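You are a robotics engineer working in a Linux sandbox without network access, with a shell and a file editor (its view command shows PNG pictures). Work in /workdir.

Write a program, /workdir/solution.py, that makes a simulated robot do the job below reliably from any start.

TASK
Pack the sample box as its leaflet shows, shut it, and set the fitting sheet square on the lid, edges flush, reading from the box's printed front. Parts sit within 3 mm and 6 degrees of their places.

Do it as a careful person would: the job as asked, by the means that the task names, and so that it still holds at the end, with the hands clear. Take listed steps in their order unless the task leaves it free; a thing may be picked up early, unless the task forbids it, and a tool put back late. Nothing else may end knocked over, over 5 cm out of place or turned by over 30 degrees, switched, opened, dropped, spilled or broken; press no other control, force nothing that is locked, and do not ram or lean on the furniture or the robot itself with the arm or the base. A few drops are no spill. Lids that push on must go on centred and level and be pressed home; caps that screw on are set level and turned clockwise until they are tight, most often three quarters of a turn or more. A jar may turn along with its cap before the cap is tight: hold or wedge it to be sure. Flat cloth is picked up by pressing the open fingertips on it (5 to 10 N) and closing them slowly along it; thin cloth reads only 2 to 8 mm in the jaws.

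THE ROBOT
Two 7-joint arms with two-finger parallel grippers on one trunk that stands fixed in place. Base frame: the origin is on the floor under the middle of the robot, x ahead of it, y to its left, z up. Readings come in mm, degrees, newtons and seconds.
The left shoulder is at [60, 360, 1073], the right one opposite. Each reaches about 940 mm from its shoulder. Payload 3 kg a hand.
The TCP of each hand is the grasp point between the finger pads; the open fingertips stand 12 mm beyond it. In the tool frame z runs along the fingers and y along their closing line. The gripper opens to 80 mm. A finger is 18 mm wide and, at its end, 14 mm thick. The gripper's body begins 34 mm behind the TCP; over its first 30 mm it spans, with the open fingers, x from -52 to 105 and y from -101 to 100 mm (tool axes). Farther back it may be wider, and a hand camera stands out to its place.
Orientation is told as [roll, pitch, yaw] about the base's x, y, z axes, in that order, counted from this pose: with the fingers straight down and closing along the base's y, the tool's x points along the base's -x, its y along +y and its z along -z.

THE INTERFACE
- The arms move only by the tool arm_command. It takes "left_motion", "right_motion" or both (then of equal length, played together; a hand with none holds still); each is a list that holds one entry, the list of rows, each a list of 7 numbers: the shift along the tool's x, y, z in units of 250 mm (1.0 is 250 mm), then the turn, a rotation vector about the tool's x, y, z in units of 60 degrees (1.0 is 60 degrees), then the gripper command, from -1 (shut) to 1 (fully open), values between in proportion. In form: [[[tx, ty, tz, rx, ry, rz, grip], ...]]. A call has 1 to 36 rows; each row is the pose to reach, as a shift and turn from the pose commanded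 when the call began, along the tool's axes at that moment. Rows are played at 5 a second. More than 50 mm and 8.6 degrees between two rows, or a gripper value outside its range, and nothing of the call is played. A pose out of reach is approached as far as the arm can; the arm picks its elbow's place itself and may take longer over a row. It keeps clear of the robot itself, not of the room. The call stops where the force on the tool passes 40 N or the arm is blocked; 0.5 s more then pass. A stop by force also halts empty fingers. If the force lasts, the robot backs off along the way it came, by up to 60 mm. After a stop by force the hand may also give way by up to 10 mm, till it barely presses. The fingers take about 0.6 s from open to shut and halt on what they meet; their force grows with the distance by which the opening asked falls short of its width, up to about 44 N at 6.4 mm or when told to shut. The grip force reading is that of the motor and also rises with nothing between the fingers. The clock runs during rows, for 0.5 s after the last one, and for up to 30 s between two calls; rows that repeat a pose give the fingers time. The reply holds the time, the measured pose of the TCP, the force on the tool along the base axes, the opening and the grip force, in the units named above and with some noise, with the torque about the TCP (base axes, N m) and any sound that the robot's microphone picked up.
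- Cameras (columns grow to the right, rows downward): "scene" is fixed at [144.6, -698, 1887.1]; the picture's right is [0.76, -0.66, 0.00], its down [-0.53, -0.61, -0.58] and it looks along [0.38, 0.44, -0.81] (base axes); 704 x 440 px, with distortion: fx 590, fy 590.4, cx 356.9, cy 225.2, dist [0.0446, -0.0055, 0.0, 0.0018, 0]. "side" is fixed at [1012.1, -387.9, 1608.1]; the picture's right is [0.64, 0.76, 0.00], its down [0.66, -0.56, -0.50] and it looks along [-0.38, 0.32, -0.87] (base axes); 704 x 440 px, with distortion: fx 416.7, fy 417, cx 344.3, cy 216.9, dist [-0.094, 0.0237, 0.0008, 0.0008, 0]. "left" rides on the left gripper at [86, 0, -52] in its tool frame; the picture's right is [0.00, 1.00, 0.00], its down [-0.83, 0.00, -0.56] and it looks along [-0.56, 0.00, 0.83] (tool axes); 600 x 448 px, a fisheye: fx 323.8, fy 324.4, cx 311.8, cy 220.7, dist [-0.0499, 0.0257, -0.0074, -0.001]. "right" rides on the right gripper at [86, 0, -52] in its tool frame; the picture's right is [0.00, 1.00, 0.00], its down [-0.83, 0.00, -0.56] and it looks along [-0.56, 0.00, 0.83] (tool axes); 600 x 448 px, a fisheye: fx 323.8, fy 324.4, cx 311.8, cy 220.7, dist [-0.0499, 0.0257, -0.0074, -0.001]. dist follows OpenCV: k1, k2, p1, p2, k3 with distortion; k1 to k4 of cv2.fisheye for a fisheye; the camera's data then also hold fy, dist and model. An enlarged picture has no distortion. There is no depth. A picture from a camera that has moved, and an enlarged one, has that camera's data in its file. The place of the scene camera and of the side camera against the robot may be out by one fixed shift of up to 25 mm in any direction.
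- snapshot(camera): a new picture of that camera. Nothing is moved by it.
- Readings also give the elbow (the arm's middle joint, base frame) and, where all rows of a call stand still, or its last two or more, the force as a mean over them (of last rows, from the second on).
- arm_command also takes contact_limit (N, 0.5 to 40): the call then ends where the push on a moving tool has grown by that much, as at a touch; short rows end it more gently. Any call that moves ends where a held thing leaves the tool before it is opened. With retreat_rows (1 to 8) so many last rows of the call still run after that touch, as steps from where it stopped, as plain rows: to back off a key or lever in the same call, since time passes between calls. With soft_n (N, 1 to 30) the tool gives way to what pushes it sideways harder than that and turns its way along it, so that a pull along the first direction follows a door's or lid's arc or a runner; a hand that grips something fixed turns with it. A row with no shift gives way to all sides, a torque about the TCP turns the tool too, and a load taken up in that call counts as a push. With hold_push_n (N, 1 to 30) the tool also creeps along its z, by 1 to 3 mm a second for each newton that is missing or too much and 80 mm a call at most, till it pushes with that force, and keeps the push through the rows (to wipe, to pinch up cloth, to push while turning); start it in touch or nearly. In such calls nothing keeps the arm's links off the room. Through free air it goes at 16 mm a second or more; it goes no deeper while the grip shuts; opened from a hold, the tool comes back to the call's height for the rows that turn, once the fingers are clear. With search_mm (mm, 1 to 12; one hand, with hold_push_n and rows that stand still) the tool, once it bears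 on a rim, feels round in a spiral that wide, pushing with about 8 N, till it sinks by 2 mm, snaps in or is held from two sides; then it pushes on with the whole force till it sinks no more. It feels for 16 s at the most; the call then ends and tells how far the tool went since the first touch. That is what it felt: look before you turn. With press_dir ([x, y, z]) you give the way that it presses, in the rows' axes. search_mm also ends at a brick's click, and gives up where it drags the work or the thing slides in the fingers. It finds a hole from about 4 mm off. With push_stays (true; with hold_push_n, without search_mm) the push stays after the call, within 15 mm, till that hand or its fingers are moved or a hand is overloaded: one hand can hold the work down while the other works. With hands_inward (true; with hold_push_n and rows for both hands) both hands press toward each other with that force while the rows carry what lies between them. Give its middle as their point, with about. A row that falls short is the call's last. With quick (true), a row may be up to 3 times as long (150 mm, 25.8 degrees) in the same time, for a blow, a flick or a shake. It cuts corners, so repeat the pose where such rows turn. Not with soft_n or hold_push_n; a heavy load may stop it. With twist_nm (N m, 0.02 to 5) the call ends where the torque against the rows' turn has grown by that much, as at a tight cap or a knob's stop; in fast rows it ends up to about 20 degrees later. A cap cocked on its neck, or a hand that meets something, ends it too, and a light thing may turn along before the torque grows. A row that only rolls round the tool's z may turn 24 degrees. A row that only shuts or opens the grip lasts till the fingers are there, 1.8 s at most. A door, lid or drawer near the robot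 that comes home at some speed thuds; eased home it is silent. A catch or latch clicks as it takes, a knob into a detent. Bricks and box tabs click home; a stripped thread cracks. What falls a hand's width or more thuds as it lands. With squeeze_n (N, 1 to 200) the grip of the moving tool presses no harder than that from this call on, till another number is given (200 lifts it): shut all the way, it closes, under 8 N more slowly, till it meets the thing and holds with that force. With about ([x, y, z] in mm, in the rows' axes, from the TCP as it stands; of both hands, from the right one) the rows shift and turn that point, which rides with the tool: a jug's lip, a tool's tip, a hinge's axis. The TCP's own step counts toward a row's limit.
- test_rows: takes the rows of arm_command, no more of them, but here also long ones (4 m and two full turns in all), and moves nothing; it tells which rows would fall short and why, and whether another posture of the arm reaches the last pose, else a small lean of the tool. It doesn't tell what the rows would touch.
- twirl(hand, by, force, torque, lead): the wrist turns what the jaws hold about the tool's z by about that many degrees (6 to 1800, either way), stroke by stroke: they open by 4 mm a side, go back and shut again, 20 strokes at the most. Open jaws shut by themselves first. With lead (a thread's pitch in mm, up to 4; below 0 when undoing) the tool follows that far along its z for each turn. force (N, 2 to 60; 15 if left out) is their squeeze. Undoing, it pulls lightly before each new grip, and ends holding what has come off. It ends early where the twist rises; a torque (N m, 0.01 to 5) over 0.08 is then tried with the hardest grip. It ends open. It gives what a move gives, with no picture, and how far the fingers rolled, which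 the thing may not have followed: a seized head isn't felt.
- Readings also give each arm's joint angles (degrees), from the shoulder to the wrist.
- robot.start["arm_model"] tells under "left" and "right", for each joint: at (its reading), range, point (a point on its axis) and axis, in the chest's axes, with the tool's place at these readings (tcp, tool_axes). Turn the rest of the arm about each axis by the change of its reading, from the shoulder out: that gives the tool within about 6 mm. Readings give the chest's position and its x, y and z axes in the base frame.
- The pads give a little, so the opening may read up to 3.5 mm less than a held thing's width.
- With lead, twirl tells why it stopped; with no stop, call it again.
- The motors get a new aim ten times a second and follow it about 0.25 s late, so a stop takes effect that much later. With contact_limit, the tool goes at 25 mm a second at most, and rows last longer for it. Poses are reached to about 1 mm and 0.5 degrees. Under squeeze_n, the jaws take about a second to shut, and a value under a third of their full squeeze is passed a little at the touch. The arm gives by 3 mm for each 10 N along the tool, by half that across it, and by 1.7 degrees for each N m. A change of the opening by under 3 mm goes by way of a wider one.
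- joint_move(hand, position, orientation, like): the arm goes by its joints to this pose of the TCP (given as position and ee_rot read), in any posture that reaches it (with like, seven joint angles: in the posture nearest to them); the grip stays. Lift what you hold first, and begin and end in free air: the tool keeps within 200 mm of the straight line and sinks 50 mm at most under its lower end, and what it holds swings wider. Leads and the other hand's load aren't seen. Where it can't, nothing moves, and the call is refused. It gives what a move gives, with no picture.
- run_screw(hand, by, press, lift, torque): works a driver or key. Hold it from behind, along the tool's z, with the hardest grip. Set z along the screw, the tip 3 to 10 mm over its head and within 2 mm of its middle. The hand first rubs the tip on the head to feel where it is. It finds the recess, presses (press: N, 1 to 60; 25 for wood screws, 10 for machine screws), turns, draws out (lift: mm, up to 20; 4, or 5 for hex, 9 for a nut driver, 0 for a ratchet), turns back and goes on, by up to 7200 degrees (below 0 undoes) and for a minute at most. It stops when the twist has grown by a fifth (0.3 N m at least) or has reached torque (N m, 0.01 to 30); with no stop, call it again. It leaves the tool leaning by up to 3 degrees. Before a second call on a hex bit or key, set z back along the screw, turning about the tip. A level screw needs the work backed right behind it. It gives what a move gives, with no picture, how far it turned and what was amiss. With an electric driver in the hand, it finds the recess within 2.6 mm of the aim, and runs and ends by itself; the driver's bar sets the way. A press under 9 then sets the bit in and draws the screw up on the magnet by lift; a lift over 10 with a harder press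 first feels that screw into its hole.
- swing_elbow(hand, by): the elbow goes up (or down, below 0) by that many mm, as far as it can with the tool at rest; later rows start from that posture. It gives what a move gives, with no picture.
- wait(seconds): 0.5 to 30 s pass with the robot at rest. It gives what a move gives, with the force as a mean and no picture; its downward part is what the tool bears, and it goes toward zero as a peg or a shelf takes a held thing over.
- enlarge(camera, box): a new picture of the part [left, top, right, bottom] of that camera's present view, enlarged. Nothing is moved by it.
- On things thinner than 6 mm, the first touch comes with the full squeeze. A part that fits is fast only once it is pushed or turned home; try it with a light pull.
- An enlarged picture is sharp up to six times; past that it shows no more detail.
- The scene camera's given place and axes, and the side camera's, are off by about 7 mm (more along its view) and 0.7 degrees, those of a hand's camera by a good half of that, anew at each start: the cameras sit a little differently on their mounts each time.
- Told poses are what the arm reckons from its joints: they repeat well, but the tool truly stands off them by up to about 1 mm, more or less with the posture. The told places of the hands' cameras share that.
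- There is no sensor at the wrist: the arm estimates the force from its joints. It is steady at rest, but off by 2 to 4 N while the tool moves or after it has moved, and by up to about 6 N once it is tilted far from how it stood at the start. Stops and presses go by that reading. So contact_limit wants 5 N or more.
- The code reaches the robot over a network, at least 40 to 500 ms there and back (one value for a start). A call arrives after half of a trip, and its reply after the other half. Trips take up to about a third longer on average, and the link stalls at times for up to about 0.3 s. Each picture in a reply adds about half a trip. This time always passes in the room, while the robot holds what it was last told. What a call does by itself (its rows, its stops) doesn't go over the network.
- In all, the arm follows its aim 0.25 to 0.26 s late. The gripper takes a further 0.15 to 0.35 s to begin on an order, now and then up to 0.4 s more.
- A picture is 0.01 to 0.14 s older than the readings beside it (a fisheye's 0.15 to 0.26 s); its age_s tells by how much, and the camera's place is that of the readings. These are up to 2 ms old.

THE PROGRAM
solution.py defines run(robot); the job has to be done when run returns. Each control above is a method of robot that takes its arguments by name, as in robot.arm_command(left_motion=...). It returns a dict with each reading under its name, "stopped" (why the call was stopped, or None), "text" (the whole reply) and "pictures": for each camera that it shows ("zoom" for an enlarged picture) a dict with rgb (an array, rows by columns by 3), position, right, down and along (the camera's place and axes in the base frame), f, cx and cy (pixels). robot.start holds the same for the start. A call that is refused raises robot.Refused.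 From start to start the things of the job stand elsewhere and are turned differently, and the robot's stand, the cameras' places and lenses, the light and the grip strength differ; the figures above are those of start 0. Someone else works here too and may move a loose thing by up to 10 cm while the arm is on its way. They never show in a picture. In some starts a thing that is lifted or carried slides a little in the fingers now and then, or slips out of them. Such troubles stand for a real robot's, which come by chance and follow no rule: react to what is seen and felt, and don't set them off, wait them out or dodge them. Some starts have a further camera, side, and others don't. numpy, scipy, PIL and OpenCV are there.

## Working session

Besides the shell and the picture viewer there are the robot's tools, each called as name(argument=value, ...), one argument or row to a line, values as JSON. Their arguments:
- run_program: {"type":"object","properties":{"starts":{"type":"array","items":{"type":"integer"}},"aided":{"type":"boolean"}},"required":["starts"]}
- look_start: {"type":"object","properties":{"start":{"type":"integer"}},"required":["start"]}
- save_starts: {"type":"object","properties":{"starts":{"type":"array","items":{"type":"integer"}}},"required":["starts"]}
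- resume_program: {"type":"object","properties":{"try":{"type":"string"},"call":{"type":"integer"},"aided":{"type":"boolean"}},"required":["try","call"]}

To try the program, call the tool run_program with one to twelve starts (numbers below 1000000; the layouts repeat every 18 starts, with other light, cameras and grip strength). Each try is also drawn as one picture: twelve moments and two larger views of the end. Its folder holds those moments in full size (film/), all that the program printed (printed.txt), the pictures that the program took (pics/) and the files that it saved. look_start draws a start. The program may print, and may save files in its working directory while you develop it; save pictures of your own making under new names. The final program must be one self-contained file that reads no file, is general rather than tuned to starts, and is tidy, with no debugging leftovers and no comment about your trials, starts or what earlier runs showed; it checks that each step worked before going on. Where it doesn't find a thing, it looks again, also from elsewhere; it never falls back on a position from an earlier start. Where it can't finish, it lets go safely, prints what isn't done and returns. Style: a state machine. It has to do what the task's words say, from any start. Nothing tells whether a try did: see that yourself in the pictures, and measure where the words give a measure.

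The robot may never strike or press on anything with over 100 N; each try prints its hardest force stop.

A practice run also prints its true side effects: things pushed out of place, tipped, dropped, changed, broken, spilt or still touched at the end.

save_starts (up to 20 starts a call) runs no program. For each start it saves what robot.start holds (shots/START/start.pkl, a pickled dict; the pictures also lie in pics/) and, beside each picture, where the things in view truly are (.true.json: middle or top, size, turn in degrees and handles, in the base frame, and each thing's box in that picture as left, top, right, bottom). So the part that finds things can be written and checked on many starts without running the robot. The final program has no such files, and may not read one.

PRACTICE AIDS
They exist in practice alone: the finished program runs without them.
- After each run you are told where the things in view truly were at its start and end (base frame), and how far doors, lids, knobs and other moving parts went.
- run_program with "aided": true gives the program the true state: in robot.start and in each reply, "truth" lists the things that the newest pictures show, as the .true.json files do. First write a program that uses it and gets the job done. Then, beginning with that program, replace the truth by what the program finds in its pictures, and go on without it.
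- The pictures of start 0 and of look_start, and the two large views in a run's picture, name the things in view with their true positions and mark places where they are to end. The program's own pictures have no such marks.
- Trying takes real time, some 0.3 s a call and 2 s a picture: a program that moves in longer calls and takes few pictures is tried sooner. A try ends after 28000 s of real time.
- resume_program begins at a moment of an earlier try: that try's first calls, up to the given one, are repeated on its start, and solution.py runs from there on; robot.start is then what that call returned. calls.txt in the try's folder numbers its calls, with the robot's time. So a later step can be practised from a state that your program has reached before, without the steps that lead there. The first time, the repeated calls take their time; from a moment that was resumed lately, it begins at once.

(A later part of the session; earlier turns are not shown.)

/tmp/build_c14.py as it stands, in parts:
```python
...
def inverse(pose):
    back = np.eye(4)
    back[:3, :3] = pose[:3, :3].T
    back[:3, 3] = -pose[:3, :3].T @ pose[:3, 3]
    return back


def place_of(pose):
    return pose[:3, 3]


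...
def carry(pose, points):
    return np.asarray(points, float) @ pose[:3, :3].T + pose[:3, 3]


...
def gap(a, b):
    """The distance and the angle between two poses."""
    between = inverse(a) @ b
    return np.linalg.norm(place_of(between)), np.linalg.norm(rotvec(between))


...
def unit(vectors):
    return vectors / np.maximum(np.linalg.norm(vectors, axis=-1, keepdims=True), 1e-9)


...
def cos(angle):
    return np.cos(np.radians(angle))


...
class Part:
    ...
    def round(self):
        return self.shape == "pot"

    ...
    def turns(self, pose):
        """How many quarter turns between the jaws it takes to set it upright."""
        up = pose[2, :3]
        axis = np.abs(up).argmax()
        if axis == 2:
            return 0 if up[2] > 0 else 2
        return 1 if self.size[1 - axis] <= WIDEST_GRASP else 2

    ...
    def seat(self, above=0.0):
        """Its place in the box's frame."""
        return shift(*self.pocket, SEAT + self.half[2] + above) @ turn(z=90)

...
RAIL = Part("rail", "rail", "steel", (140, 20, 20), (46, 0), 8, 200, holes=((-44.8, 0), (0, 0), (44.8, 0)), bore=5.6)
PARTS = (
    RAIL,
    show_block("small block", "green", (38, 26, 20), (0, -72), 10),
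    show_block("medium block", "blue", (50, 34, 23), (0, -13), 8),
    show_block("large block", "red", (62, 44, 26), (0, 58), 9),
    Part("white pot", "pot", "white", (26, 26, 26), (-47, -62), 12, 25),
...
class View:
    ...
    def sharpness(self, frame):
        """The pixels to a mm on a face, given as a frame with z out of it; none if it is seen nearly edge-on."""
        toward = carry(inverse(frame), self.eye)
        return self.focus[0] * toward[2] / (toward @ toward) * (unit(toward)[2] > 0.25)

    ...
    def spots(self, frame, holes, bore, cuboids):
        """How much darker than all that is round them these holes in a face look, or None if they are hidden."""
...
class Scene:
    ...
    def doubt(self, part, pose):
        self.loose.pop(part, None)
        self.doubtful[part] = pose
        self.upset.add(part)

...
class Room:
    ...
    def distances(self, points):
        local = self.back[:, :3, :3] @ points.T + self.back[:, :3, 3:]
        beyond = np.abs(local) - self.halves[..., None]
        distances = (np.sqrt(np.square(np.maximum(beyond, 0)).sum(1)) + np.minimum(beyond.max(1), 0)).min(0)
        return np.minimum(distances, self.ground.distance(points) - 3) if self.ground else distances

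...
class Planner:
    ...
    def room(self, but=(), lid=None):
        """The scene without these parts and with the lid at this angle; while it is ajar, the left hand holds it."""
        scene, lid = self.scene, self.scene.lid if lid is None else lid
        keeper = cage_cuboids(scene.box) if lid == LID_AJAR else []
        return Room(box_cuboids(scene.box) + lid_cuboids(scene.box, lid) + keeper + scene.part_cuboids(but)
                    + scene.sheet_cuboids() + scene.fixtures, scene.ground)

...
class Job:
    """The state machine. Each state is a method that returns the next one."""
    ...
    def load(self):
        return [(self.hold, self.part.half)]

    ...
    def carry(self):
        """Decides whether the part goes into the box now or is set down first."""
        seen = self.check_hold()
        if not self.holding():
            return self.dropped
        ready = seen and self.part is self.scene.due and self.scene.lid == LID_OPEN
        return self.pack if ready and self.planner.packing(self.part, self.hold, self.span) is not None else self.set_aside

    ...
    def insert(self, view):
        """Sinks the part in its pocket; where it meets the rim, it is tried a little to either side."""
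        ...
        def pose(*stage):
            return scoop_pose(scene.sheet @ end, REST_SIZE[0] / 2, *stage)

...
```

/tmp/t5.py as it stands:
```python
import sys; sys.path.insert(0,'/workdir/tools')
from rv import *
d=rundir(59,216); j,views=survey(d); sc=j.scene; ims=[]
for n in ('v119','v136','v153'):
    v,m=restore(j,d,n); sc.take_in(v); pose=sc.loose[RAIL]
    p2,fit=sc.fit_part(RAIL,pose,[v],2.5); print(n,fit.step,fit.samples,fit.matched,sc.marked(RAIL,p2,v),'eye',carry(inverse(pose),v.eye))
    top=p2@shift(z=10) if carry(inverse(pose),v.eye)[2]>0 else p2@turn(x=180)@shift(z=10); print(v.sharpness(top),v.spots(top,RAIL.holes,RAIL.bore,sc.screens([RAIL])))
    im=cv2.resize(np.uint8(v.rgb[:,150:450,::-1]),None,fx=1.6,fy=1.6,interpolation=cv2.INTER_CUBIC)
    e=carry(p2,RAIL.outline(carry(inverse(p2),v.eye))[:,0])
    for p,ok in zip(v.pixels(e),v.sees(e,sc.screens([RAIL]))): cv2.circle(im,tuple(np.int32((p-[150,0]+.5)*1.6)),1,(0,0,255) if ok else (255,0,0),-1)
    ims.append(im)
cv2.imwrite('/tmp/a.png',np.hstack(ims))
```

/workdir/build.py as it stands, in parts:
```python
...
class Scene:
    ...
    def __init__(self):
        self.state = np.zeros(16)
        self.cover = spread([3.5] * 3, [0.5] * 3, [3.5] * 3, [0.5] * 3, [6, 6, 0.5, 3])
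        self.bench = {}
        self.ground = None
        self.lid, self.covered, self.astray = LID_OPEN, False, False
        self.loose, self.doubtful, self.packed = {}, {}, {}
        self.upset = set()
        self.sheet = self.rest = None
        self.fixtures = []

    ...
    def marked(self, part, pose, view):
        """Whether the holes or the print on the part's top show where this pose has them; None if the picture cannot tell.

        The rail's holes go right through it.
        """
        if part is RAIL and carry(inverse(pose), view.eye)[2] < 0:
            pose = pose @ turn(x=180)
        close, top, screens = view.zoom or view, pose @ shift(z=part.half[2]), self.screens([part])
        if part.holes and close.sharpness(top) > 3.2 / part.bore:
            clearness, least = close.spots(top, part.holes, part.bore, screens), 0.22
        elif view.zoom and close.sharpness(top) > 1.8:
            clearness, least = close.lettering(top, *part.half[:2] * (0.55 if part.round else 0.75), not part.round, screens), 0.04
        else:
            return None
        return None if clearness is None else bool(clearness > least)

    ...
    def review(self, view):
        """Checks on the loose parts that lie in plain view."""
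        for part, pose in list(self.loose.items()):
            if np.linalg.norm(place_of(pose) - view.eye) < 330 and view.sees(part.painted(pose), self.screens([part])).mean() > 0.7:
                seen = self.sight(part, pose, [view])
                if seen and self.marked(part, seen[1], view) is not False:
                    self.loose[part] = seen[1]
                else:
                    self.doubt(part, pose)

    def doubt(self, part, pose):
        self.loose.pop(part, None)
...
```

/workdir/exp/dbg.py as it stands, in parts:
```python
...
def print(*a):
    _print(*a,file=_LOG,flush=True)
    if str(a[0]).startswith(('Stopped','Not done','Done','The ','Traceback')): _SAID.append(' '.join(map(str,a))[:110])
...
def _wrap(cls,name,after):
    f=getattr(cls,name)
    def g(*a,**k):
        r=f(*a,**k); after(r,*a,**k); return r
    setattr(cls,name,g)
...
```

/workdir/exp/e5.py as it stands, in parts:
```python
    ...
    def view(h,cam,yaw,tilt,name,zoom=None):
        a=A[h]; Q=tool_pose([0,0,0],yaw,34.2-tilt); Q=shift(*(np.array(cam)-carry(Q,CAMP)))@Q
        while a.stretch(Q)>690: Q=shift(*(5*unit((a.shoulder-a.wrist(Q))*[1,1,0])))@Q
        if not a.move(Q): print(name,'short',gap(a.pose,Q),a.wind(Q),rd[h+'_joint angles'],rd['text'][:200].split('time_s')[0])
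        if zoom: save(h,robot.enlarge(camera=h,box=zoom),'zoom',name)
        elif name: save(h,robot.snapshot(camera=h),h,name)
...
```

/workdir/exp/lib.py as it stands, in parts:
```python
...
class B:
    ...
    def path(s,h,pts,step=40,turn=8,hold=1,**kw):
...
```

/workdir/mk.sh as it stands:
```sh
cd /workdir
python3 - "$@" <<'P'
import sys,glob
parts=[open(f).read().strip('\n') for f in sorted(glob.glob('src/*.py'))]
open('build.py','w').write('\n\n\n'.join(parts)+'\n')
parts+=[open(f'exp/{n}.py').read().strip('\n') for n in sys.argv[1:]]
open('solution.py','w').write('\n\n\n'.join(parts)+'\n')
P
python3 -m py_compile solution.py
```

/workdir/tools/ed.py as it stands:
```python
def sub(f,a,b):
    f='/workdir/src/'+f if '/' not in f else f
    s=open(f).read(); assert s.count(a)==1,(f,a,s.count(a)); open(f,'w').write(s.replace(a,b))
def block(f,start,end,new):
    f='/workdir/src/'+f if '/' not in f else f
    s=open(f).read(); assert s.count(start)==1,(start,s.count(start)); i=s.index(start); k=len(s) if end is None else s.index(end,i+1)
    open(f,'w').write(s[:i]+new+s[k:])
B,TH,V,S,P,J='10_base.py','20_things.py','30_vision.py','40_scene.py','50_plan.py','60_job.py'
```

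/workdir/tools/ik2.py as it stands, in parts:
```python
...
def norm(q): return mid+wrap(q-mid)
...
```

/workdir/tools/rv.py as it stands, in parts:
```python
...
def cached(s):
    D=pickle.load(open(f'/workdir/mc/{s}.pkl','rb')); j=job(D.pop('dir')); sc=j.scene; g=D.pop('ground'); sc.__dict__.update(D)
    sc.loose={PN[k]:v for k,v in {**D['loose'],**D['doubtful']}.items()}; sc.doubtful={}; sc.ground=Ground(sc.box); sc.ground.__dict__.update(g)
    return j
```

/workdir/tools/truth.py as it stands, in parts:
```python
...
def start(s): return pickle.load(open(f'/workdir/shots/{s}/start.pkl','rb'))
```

View /tmp/a.png

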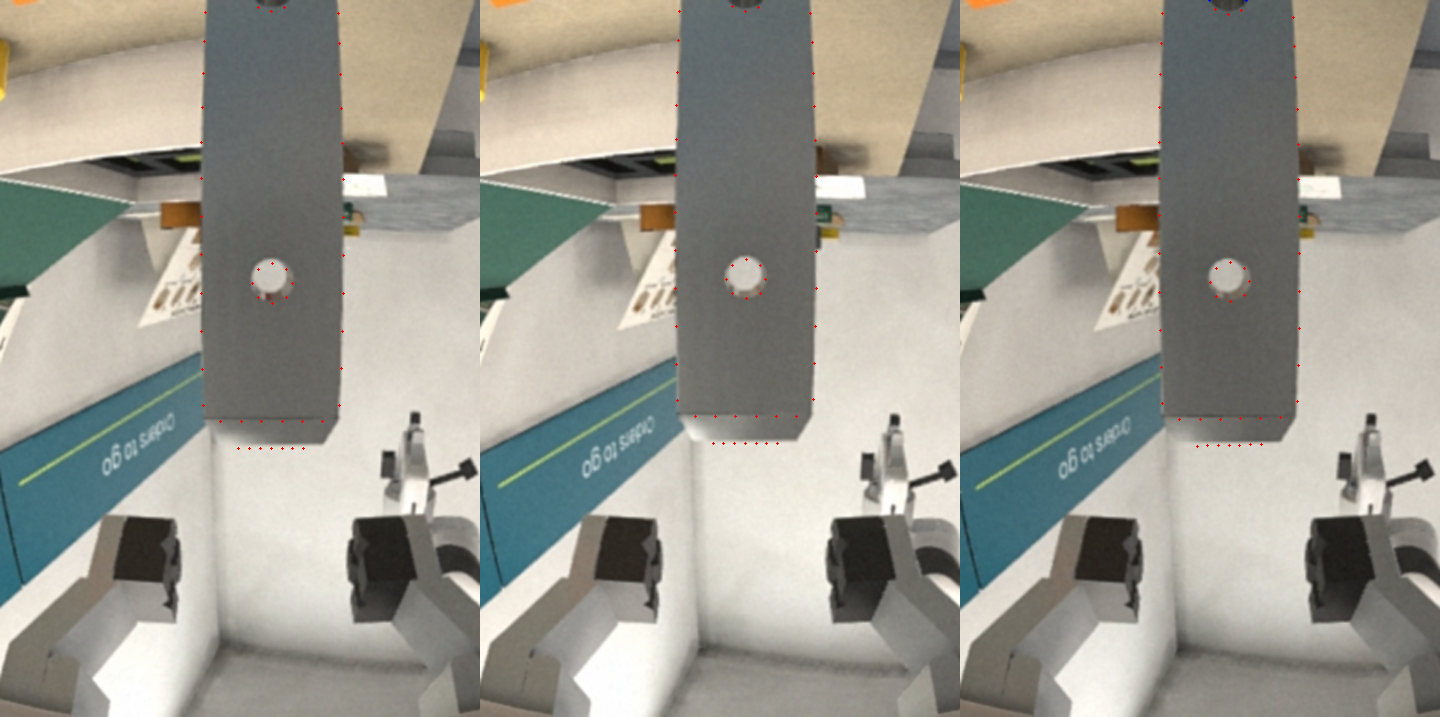

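```bash
cd /workdir; cat > /tmp/e.py <<'EOF'
import sys; sys.path.insert(0,'/workdir/tools')
from ed import *
sub(S,'''        The rail's holes go right through it.
''','''        The rail's holes go right through it; unless it lies on them, they need not look dark from straight ahead.
''')
sub(S,'''        if part.holes and close.sharpness(top) > 3.2 / part.bore:
            clearness, least = close.spots(top, part.holes, part.bore, screens), 0.22
''','''        if part.holes and close.sharpness(top) > 3.2 / part.bore:
            eye, shut = carry(inverse(top), view.eye), part is not RAIL or abs(pose[2, 2]) > 0.9
            holes = [hole for hole in part.holes if shut or unit(eye - (*hole, 0))[2] < cos(20)]
            clearness, least = close.spots(top, holes, part.bore, screens) if holes else None, 0.22
''')
sub(S,'''        """Checks on the loose parts that lie in plain view."""
''','''        """Checks on the loose parts that lie in plain view; a doubt that has been cleared is not raised again."""
''')
sub(S,'''                    self.loose[part] = seen[1]
                else:
                    self.doubt(part, pose)
''','''                    self.loose[part] = seen[1]
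                elif not any(gap(pose, old)[0] < 4 and part.turns(pose) == part.turns(old) for old in self.queried[part]):
                    self.queried[part].append(pose)
                    self.doubt(part, pose)
''')
sub(S,"        self.upset = set()\n","        self.upset, self.queried = set(), {part: [] for part in PARTS}\n")
EOF
python /tmp/e.py; sh mk.sh dbg; python /tmp/t5.py; cat /tmp/mt0b.log /tmp/mt1b.log | grep -E "X|P|\?|Error"; wc -l /tmp/mt?b.log; grep -n "^10[0-9] \|^11[0-9] " runs/059_start216/calls.txt
```

```text
v119 [-0.45  0.2  -0.46 -0.58] 48 40 None eye [41.43 -0.68 82.35]
3.3664839777219955 0.09593713
v136 [-0.43  0.85 -0.32 -1.56] 46 36 None eye [42.43  0.51 82.51]
3.308650808115204 -0.05202937
v153 [-0.29  0.81 -0.43 -2.97] 48 39 None eye [-42.04   0.66  82.73]
3.3110407051976165 -0.072918534
  4 /tmp/mt0b.log
  3 /tmp/mt1b.log
  7 total
100:100 298.9 s arm_command
101:101 300.5 s arm_command
102:102 302.1 s arm_command
103:103 303.6 s arm_command
104:104 309.4 s arm_command
105:105 309.7 s snapshot
106:106 312.6 s enlarge
107:107 316.7 s arm_command
108:108 317.0 s snapshot
109:109 324.5 s enlarge
110:110 329.5 s arm_command
111:111 329.8 s snapshot
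112:112 339.6 s enlarge
113:113 350.0 s arm_command
114:114 351.2 s arm_command
115:115 351.5 s snapshot
116:116 363.8 s enlarge
117:117 369.4 s test_rows
118:118 376.6 s arm_command
119:119 376.8 s snapshot
```

```bash
cd /workdir; cat mk.sh; ls exp; cat exp/drop.py 2>/dev/null; cat exp/railonly.py 2>/dev/null
```

```text
cd /workdir
python3 - "$@" <<'P'
import sys,glob
parts=[open(f).read().strip('\n') for f in sorted(glob.glob('src/*.py'))]
open('build.py','w').write('\n\n\n'.join(parts)+'\n')
parts+=[open(f'exp/{n}.py').read().strip('\n') for n in sys.argv[1:]]
open('solution.py','w').write('\n\n\n'.join(parts)+'\n')
P
python3 -m py_compile solution.py
allzoom.py
back.py
dbg.py
drop.py
dropbox.py
droppocket.py
e1.py
e2.py
e3.py
e4.py
e5.py
e6.py
e7.py
flip1.py
forcedrag.py
lib.py
nosearch.py
rail.py
railonly.py
reach.py
sheet.py
_DROPPED=set(); _carry=Job.carry
def _dropper(j):
    p=j.part; arm=j.arm
    if p in _DROPPED or not j.holding() or j.holding_lid or p.name not in WHICH: return _carry(j)
    _DROPPED.add(p); rg=np.random.default_rng(int(abs(j.scene.box[1,3])*10)+PARTS.index(p)+SEED)
    room=j.planner.room([p])
    for _ in range(1500):
        t=tool_pose((*(arm.pose[:2,3]+rg.uniform(-1,1,2)*(40+_/10)),TABLE+rg.uniform(75,100)),yaw_of(arm.pose)+rg.uniform(-90,90),rg.uniform(-20,30),rg.choice([-1,1])*rg.uniform(40,56))
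        if arm.reaches(t,125) and j.planner.clearance(room,t,80,j.load())>8 and not j.scene.over_box(t,35) and j.scene.ground.on_bench(place_of(t)+CORNERS*[70,70,0]) and arm.can_follow([t]): break
    else: print('   no drop'); return _carry(j)
    j.travel(arm,t,load=j.load()); arm.grip(80.); arm.move(shift(z=30)@arm.pose@shift(z=-35)); arm.move(tool_pose(place_of(arm.pose)+20*UP,yaw_of(arm.pose)))
    j.hold=inverse(arm.pose)@t@j.hold
    return j.dropped
Job.carry=_dropper
WHICH=[p.name for p in PARTS]; SEED=0
Job.inspect=lambda j: None
_ch=Job.choose
def _choose(j):
    return None if RAIL in j.scene.packed else _ch(j)
Job.choose=_choose
def _trail(r,j,p,v):
    b,x=_T['white sample box'],_T['sample rail']; box=shift(*b['centre'][:2],TABLE)@turn(z=b['yaw']+90)
    print('   TRUE rail',carry(inverse(box),x['centre'])[:2]-RAIL.pocket,x['tilt'],round(wrap(x['yaw']-b['yaw'],180),1),'box',b['centre'][:2],b['yaw'])
_wrap(Job,'seated',_trail)
```

```bash
cd /workdir; cat exp/rail.py; cat > exp/upset.py <<'EOF'
_wrap(Scene,'__init__',lambda r,s: s.upset.add(RAIL))
EOF
sh mk.sh dbg railonly upset
```

```text
WHICH=['rail']; SEED=3
_chk=Job.check_pocket
def _end(j):
    r=_chk(j); return None if PARTS[0] in j.scene.packed else r
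Job.check_pocket=_end
```

resume_program(
  try="059_start216",
  call=105,
  aided=true,
)

```text
start 216: the program ran to its end; ended at 661 s after 112 calls; force stops 0; side effects: none; picture: runs/060_start216/film.png
truly, at the start (base frame, mm): white sample box middle [624.0, -48.0, 759.0], turned -92.0 degrees; sample rail middle [833.0, -325.0, 740.0], turned 9.0 degrees; large show block middle [724.0, -248.0, 743.0], turned -82.0 degrees; medium show block middle [773.0, -163.0, 741.0], turned -173.0 degrees; small show block middle [485.0, -372.0, 740.0], turned 119.0 degrees; yellow grease pot middle [659.0, -205.0, 744.0], turned -100.0 degrees; white cap pot middle [721.0, -343.0, 743.0], turned -163.0 degrees; orange seal pack middle [568.0, -279.0, 742.0], turned -103.0 degrees; fitting sheet middle [582.0, 154.0, 765.0], turned 1.0 degrees; blue camera head middle [572.0, -438.0, 779.0], turned -90.0 degrees; green magnet head middle [634.0, -438.0, 781.0], turned -90.0 degrees; sheet rest middle [582.0, 154.0, 747.0], turned -83.0 degrees; sample box lid middle [770.0, -53.0, 827.0], turned to 150.0 degrees (shut 0.0, open 150.0); red probe head middle [696.0, -438.0, 775.0], turned -90.0 degrees; tool block middle [665.0, -438.0, 763.0], turned -90.0 degrees; dock post middle [645.0, -528.0, 775.0], turned -94.0 degrees
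truly, at the end (base frame, mm): white sample box middle [626.0, -48.0, 759.0], turned -92.0 degrees; sample rail middle [671.0, -49.0, 764.0], turned 89.0 degrees; large show block middle [724.0, -248.0, 743.0], turned -82.0 degrees; medium show block middle [773.0, -163.0, 741.0], turned -173.0 degrees; small show block middle [485.0, -372.0, 740.0], turned 119.0 degrees; yellow grease pot middle [659.0, -205.0, 744.0], turned -100.0 degrees; white cap pot middle [721.0, -343.0, 743.0], turned -163.0 degrees; orange seal pack middle [568.0, -279.0, 742.0], turned -103.0 degrees; fitting sheet middle [582.0, 154.0, 765.0], turned 1.0 degrees; blue camera head middle [572.0, -438.0, 779.0], turned -90.0 degrees; green magnet head middle [634.0, -438.0, 781.0], turned -90.0 degrees; red probe head middle [696.0, -438.0, 775.0], turned -90.0 degrees; dock post middle [645.0, -528.0, 775.0], turned -94.0 degrees; tool block middle [665.0, -438.0, 763.0], turned -90.0 degrees
truly, parts that move: sample box lid turns from 0 (shut) to 150 (open) degrees: 150 at the start, 150 to 150 on the way, 150 at the end
Not done: pack the small block, pack the medium block, pack the large block, pack the white pot, pack the oran
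```

```bash
cd /workdir; grep -v "no box\|find \|fixtures" runs/060_start216/log.txt | cut -c1-170 | head -40; cat /tmp/mt0b.log /tmp/mt1b.log | grep -E "X|P|\?|Error"; wc -l /tmp/mt?b.log; uptime
```

```text
#0 t=0 survey 
   v022 sheet [-200.54  -49.18  -25.01] [ 0.    0.   92.99]
#22 t=351 examine 
   settle rail [910. 179. 740.] z [ 0. -0. -1.] turns 2 truth ([494.0, -296.0, 800.0], -104.0, 90)
#35 t=415 search rail r
#38 t=433 examine 
   settle rail [ 495. -297.  800.] z [-0.24 -0.97 -0.  ] turns 1 truth ([494.0, -296.0, 800.0], -104.0, 90)
#51 t=482 pick rail r
   elbow [-67.8, -9.8, 81.2, 148.7, 16.7, 33.7, 80.7]
#55 t=509 close_on  76 [ -0. -66.  -0.] jaws 36.0 out [0. 0. 1.]
   grip 19.8
   v063 held w 19.8 d [0.45 0.34 0.67] [ 0.02 -0.52  0.12] in box [-249.18  166.4    89.5 ] [-121.48   13.35  119.78]
#63 t=521 set_aside rail r
   elbow [-147.7, -12.2, 135.2, 146.5, 85.6, 75.1, -154.0]
   parking [-135.   -195.     10.25] [  -0.    -0.  -102.5] (np.float64(75.66987012566415), array([ 0.07, 18.52, -0.  ]))
   v067 held w 19.8 d [-0.11  0.01  0.24] [-0.05  0.03  0.13] 
   doubt rail [ 480. -241.  740.] truth ([481.0, -242.0, 740.0], 75.0, 0)
#71 t=538 examine 
   settle rail [ 481. -242.  740.] z [0. 0. 1.] turns 0 truth ([481.0, -242.0, 740.0], 75.0, 0)
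#84 t=591 pick rail r
   elbow [-100.9, -15.1, 124.3, 148.2, 27.1, 26.0, 73.9]
#88 t=625 close_on  75 [ 0. -0. -0.] jaws 36.0 out [0. 0. 1.]
   grip 19.8
   v096 held w 19.8 d [-0.02  0.28  0.06] [-0.03 -0.32  0.03] 
#96 t=636 pack rail r
   v098 held w 19.8 d [0.02 0.05 0.07] [-0.01 -0.07  0.03] in box [-0.43  0.93 48.34] [-10.33  -0.18   0.12]
   v101 held w 19.8 d [ 0.01 -0.01  0.01] [ 0.01  0.   -0.05] in box [-0.32  1.43 15.42] [-9.89  0.1   0.18]
   v104 held w 19.8 d [-0.01  0.    0.01] [ 0.01 -0.01 -0.01] in box [0.69 1.49 3.61] [-10.18  -0.17   0.18]
   v108 pocket [ 0.17  0.86 -0.08] [-0.09 -0.    0.62]
   TRUE rail [-0.99  0.57] 0 1.0 box [626.0, -48.0] -92.0
Packed the rail.
#108 t=655 centre_rail 
Not done: pack the small block, pack the medium block, pack the large block, pack the white pot, pack the orange pack, pack the yellow pot, shut the lid, set the sheet on
calls 110 time 660.5 cpu 156
10 0:10. 1:210. 2:10. 3:0. 4:LX 5:0. 6:0.
7 0:210. 1:0. 2:0. 3:10. 4:LX 5:0. 6:10.
1 0:100. 1:0. 2:0. 3:0. 4:LX 5:10. 6:10.
1 0:210. 1:10. 2:0. 3:L10. 4:LX 5:10. 6:0.
  23 /tmp/mt0b.log
  21 /tmp/mt1b.log
  44 total
 13:46:39 up 19:02,  0 users,  load average: 2.31, 2.34, 1.81
```

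```bash
cd /workdir; cat > /tmp/t6.py <<'EOF'
import sys,glob; sys.path.insert(0,'/workdir/tools')
from rv import *
C=Counter()
for f in sorted(glob.glob('/tmp/mt?_?.pkl')):
    for s,k,pose,c,t in pickle.load(open(f,'rb')):
        C[c[-1]]+=1
        if c[-1]!='.':
            j=cached(s); sc=j.scene; part=PARTS[k]; sc.packed={p:p.seat() for p in PARTS[:k]}; sc.loose={p:q for p,q in sc.loose.items() if p not in PARTS[:k]}; sc.loose[part]=pose
            print(s,part.name,c,place_of(pose).round(),'axis',pose[:3,2].round(2),'box',carry(inverse(sc.box),place_of(pose)).round(),'rack',place_of(sc.fixtures[0][0]).round(),
              'free',j.planners[j.right].room([part]).distances(place_of(pose)[None]).round(), 'far',[round(np.linalg.norm((place_of(pose)-a.shoulder)[:2])) for a in (j.right,j.left)])
print(C)
EOF
python /tmp/t6.py
```

```text
10 white pot LX [ 775. -381.  743.] axis [ 0.52 -0.85  0.  ] box [ 111. -357.   13.] rack [ 667. -439.  763.] free [31.] far [715, 1030]
7 white pot LX [ 573. -389.  743.] axis [-0.57  0.82  0.  ] box [ -14. -309.   13.] rack [ 665. -438.  763.] free [23.] far [514, 907]
1 white pot LX [ 889. -210.  743.] axis [-0.71  0.7   0.  ] box [ 255. -257.   13.] rack [ 715. -288.  764.] free [71.] far [843, 1006]
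1 white pot LX [ 854. -242.  743.] axis [ 1.   -0.02  0.  ] box [ 226. -295.   13.] rack [ 715. -288.  764.] free [23.] far [802, 996]
Counter({'.': 419, 'X': 4})
```

```bash
cd /workdir; pkill -f mc_tumble; cp -r src /tmp/src_c14a; cat > exp/some.py <<'EOF'
SEED=11
_init=Job.__init__
def _some(j,r):
    _init(j,r); rg=np.random.default_rng(int(abs(r.start['left_position'][0])*10+abs(r.start['right_position'][1])*10)+SEED)
    WHICH[:]=[PARTS[i].name for i in rg.choice(7,3,replace=False)]; print('dropping',WHICH)
Job.__init__=_some
EOF
sh mk.sh dbg drop some
```

```text
(no output)
```

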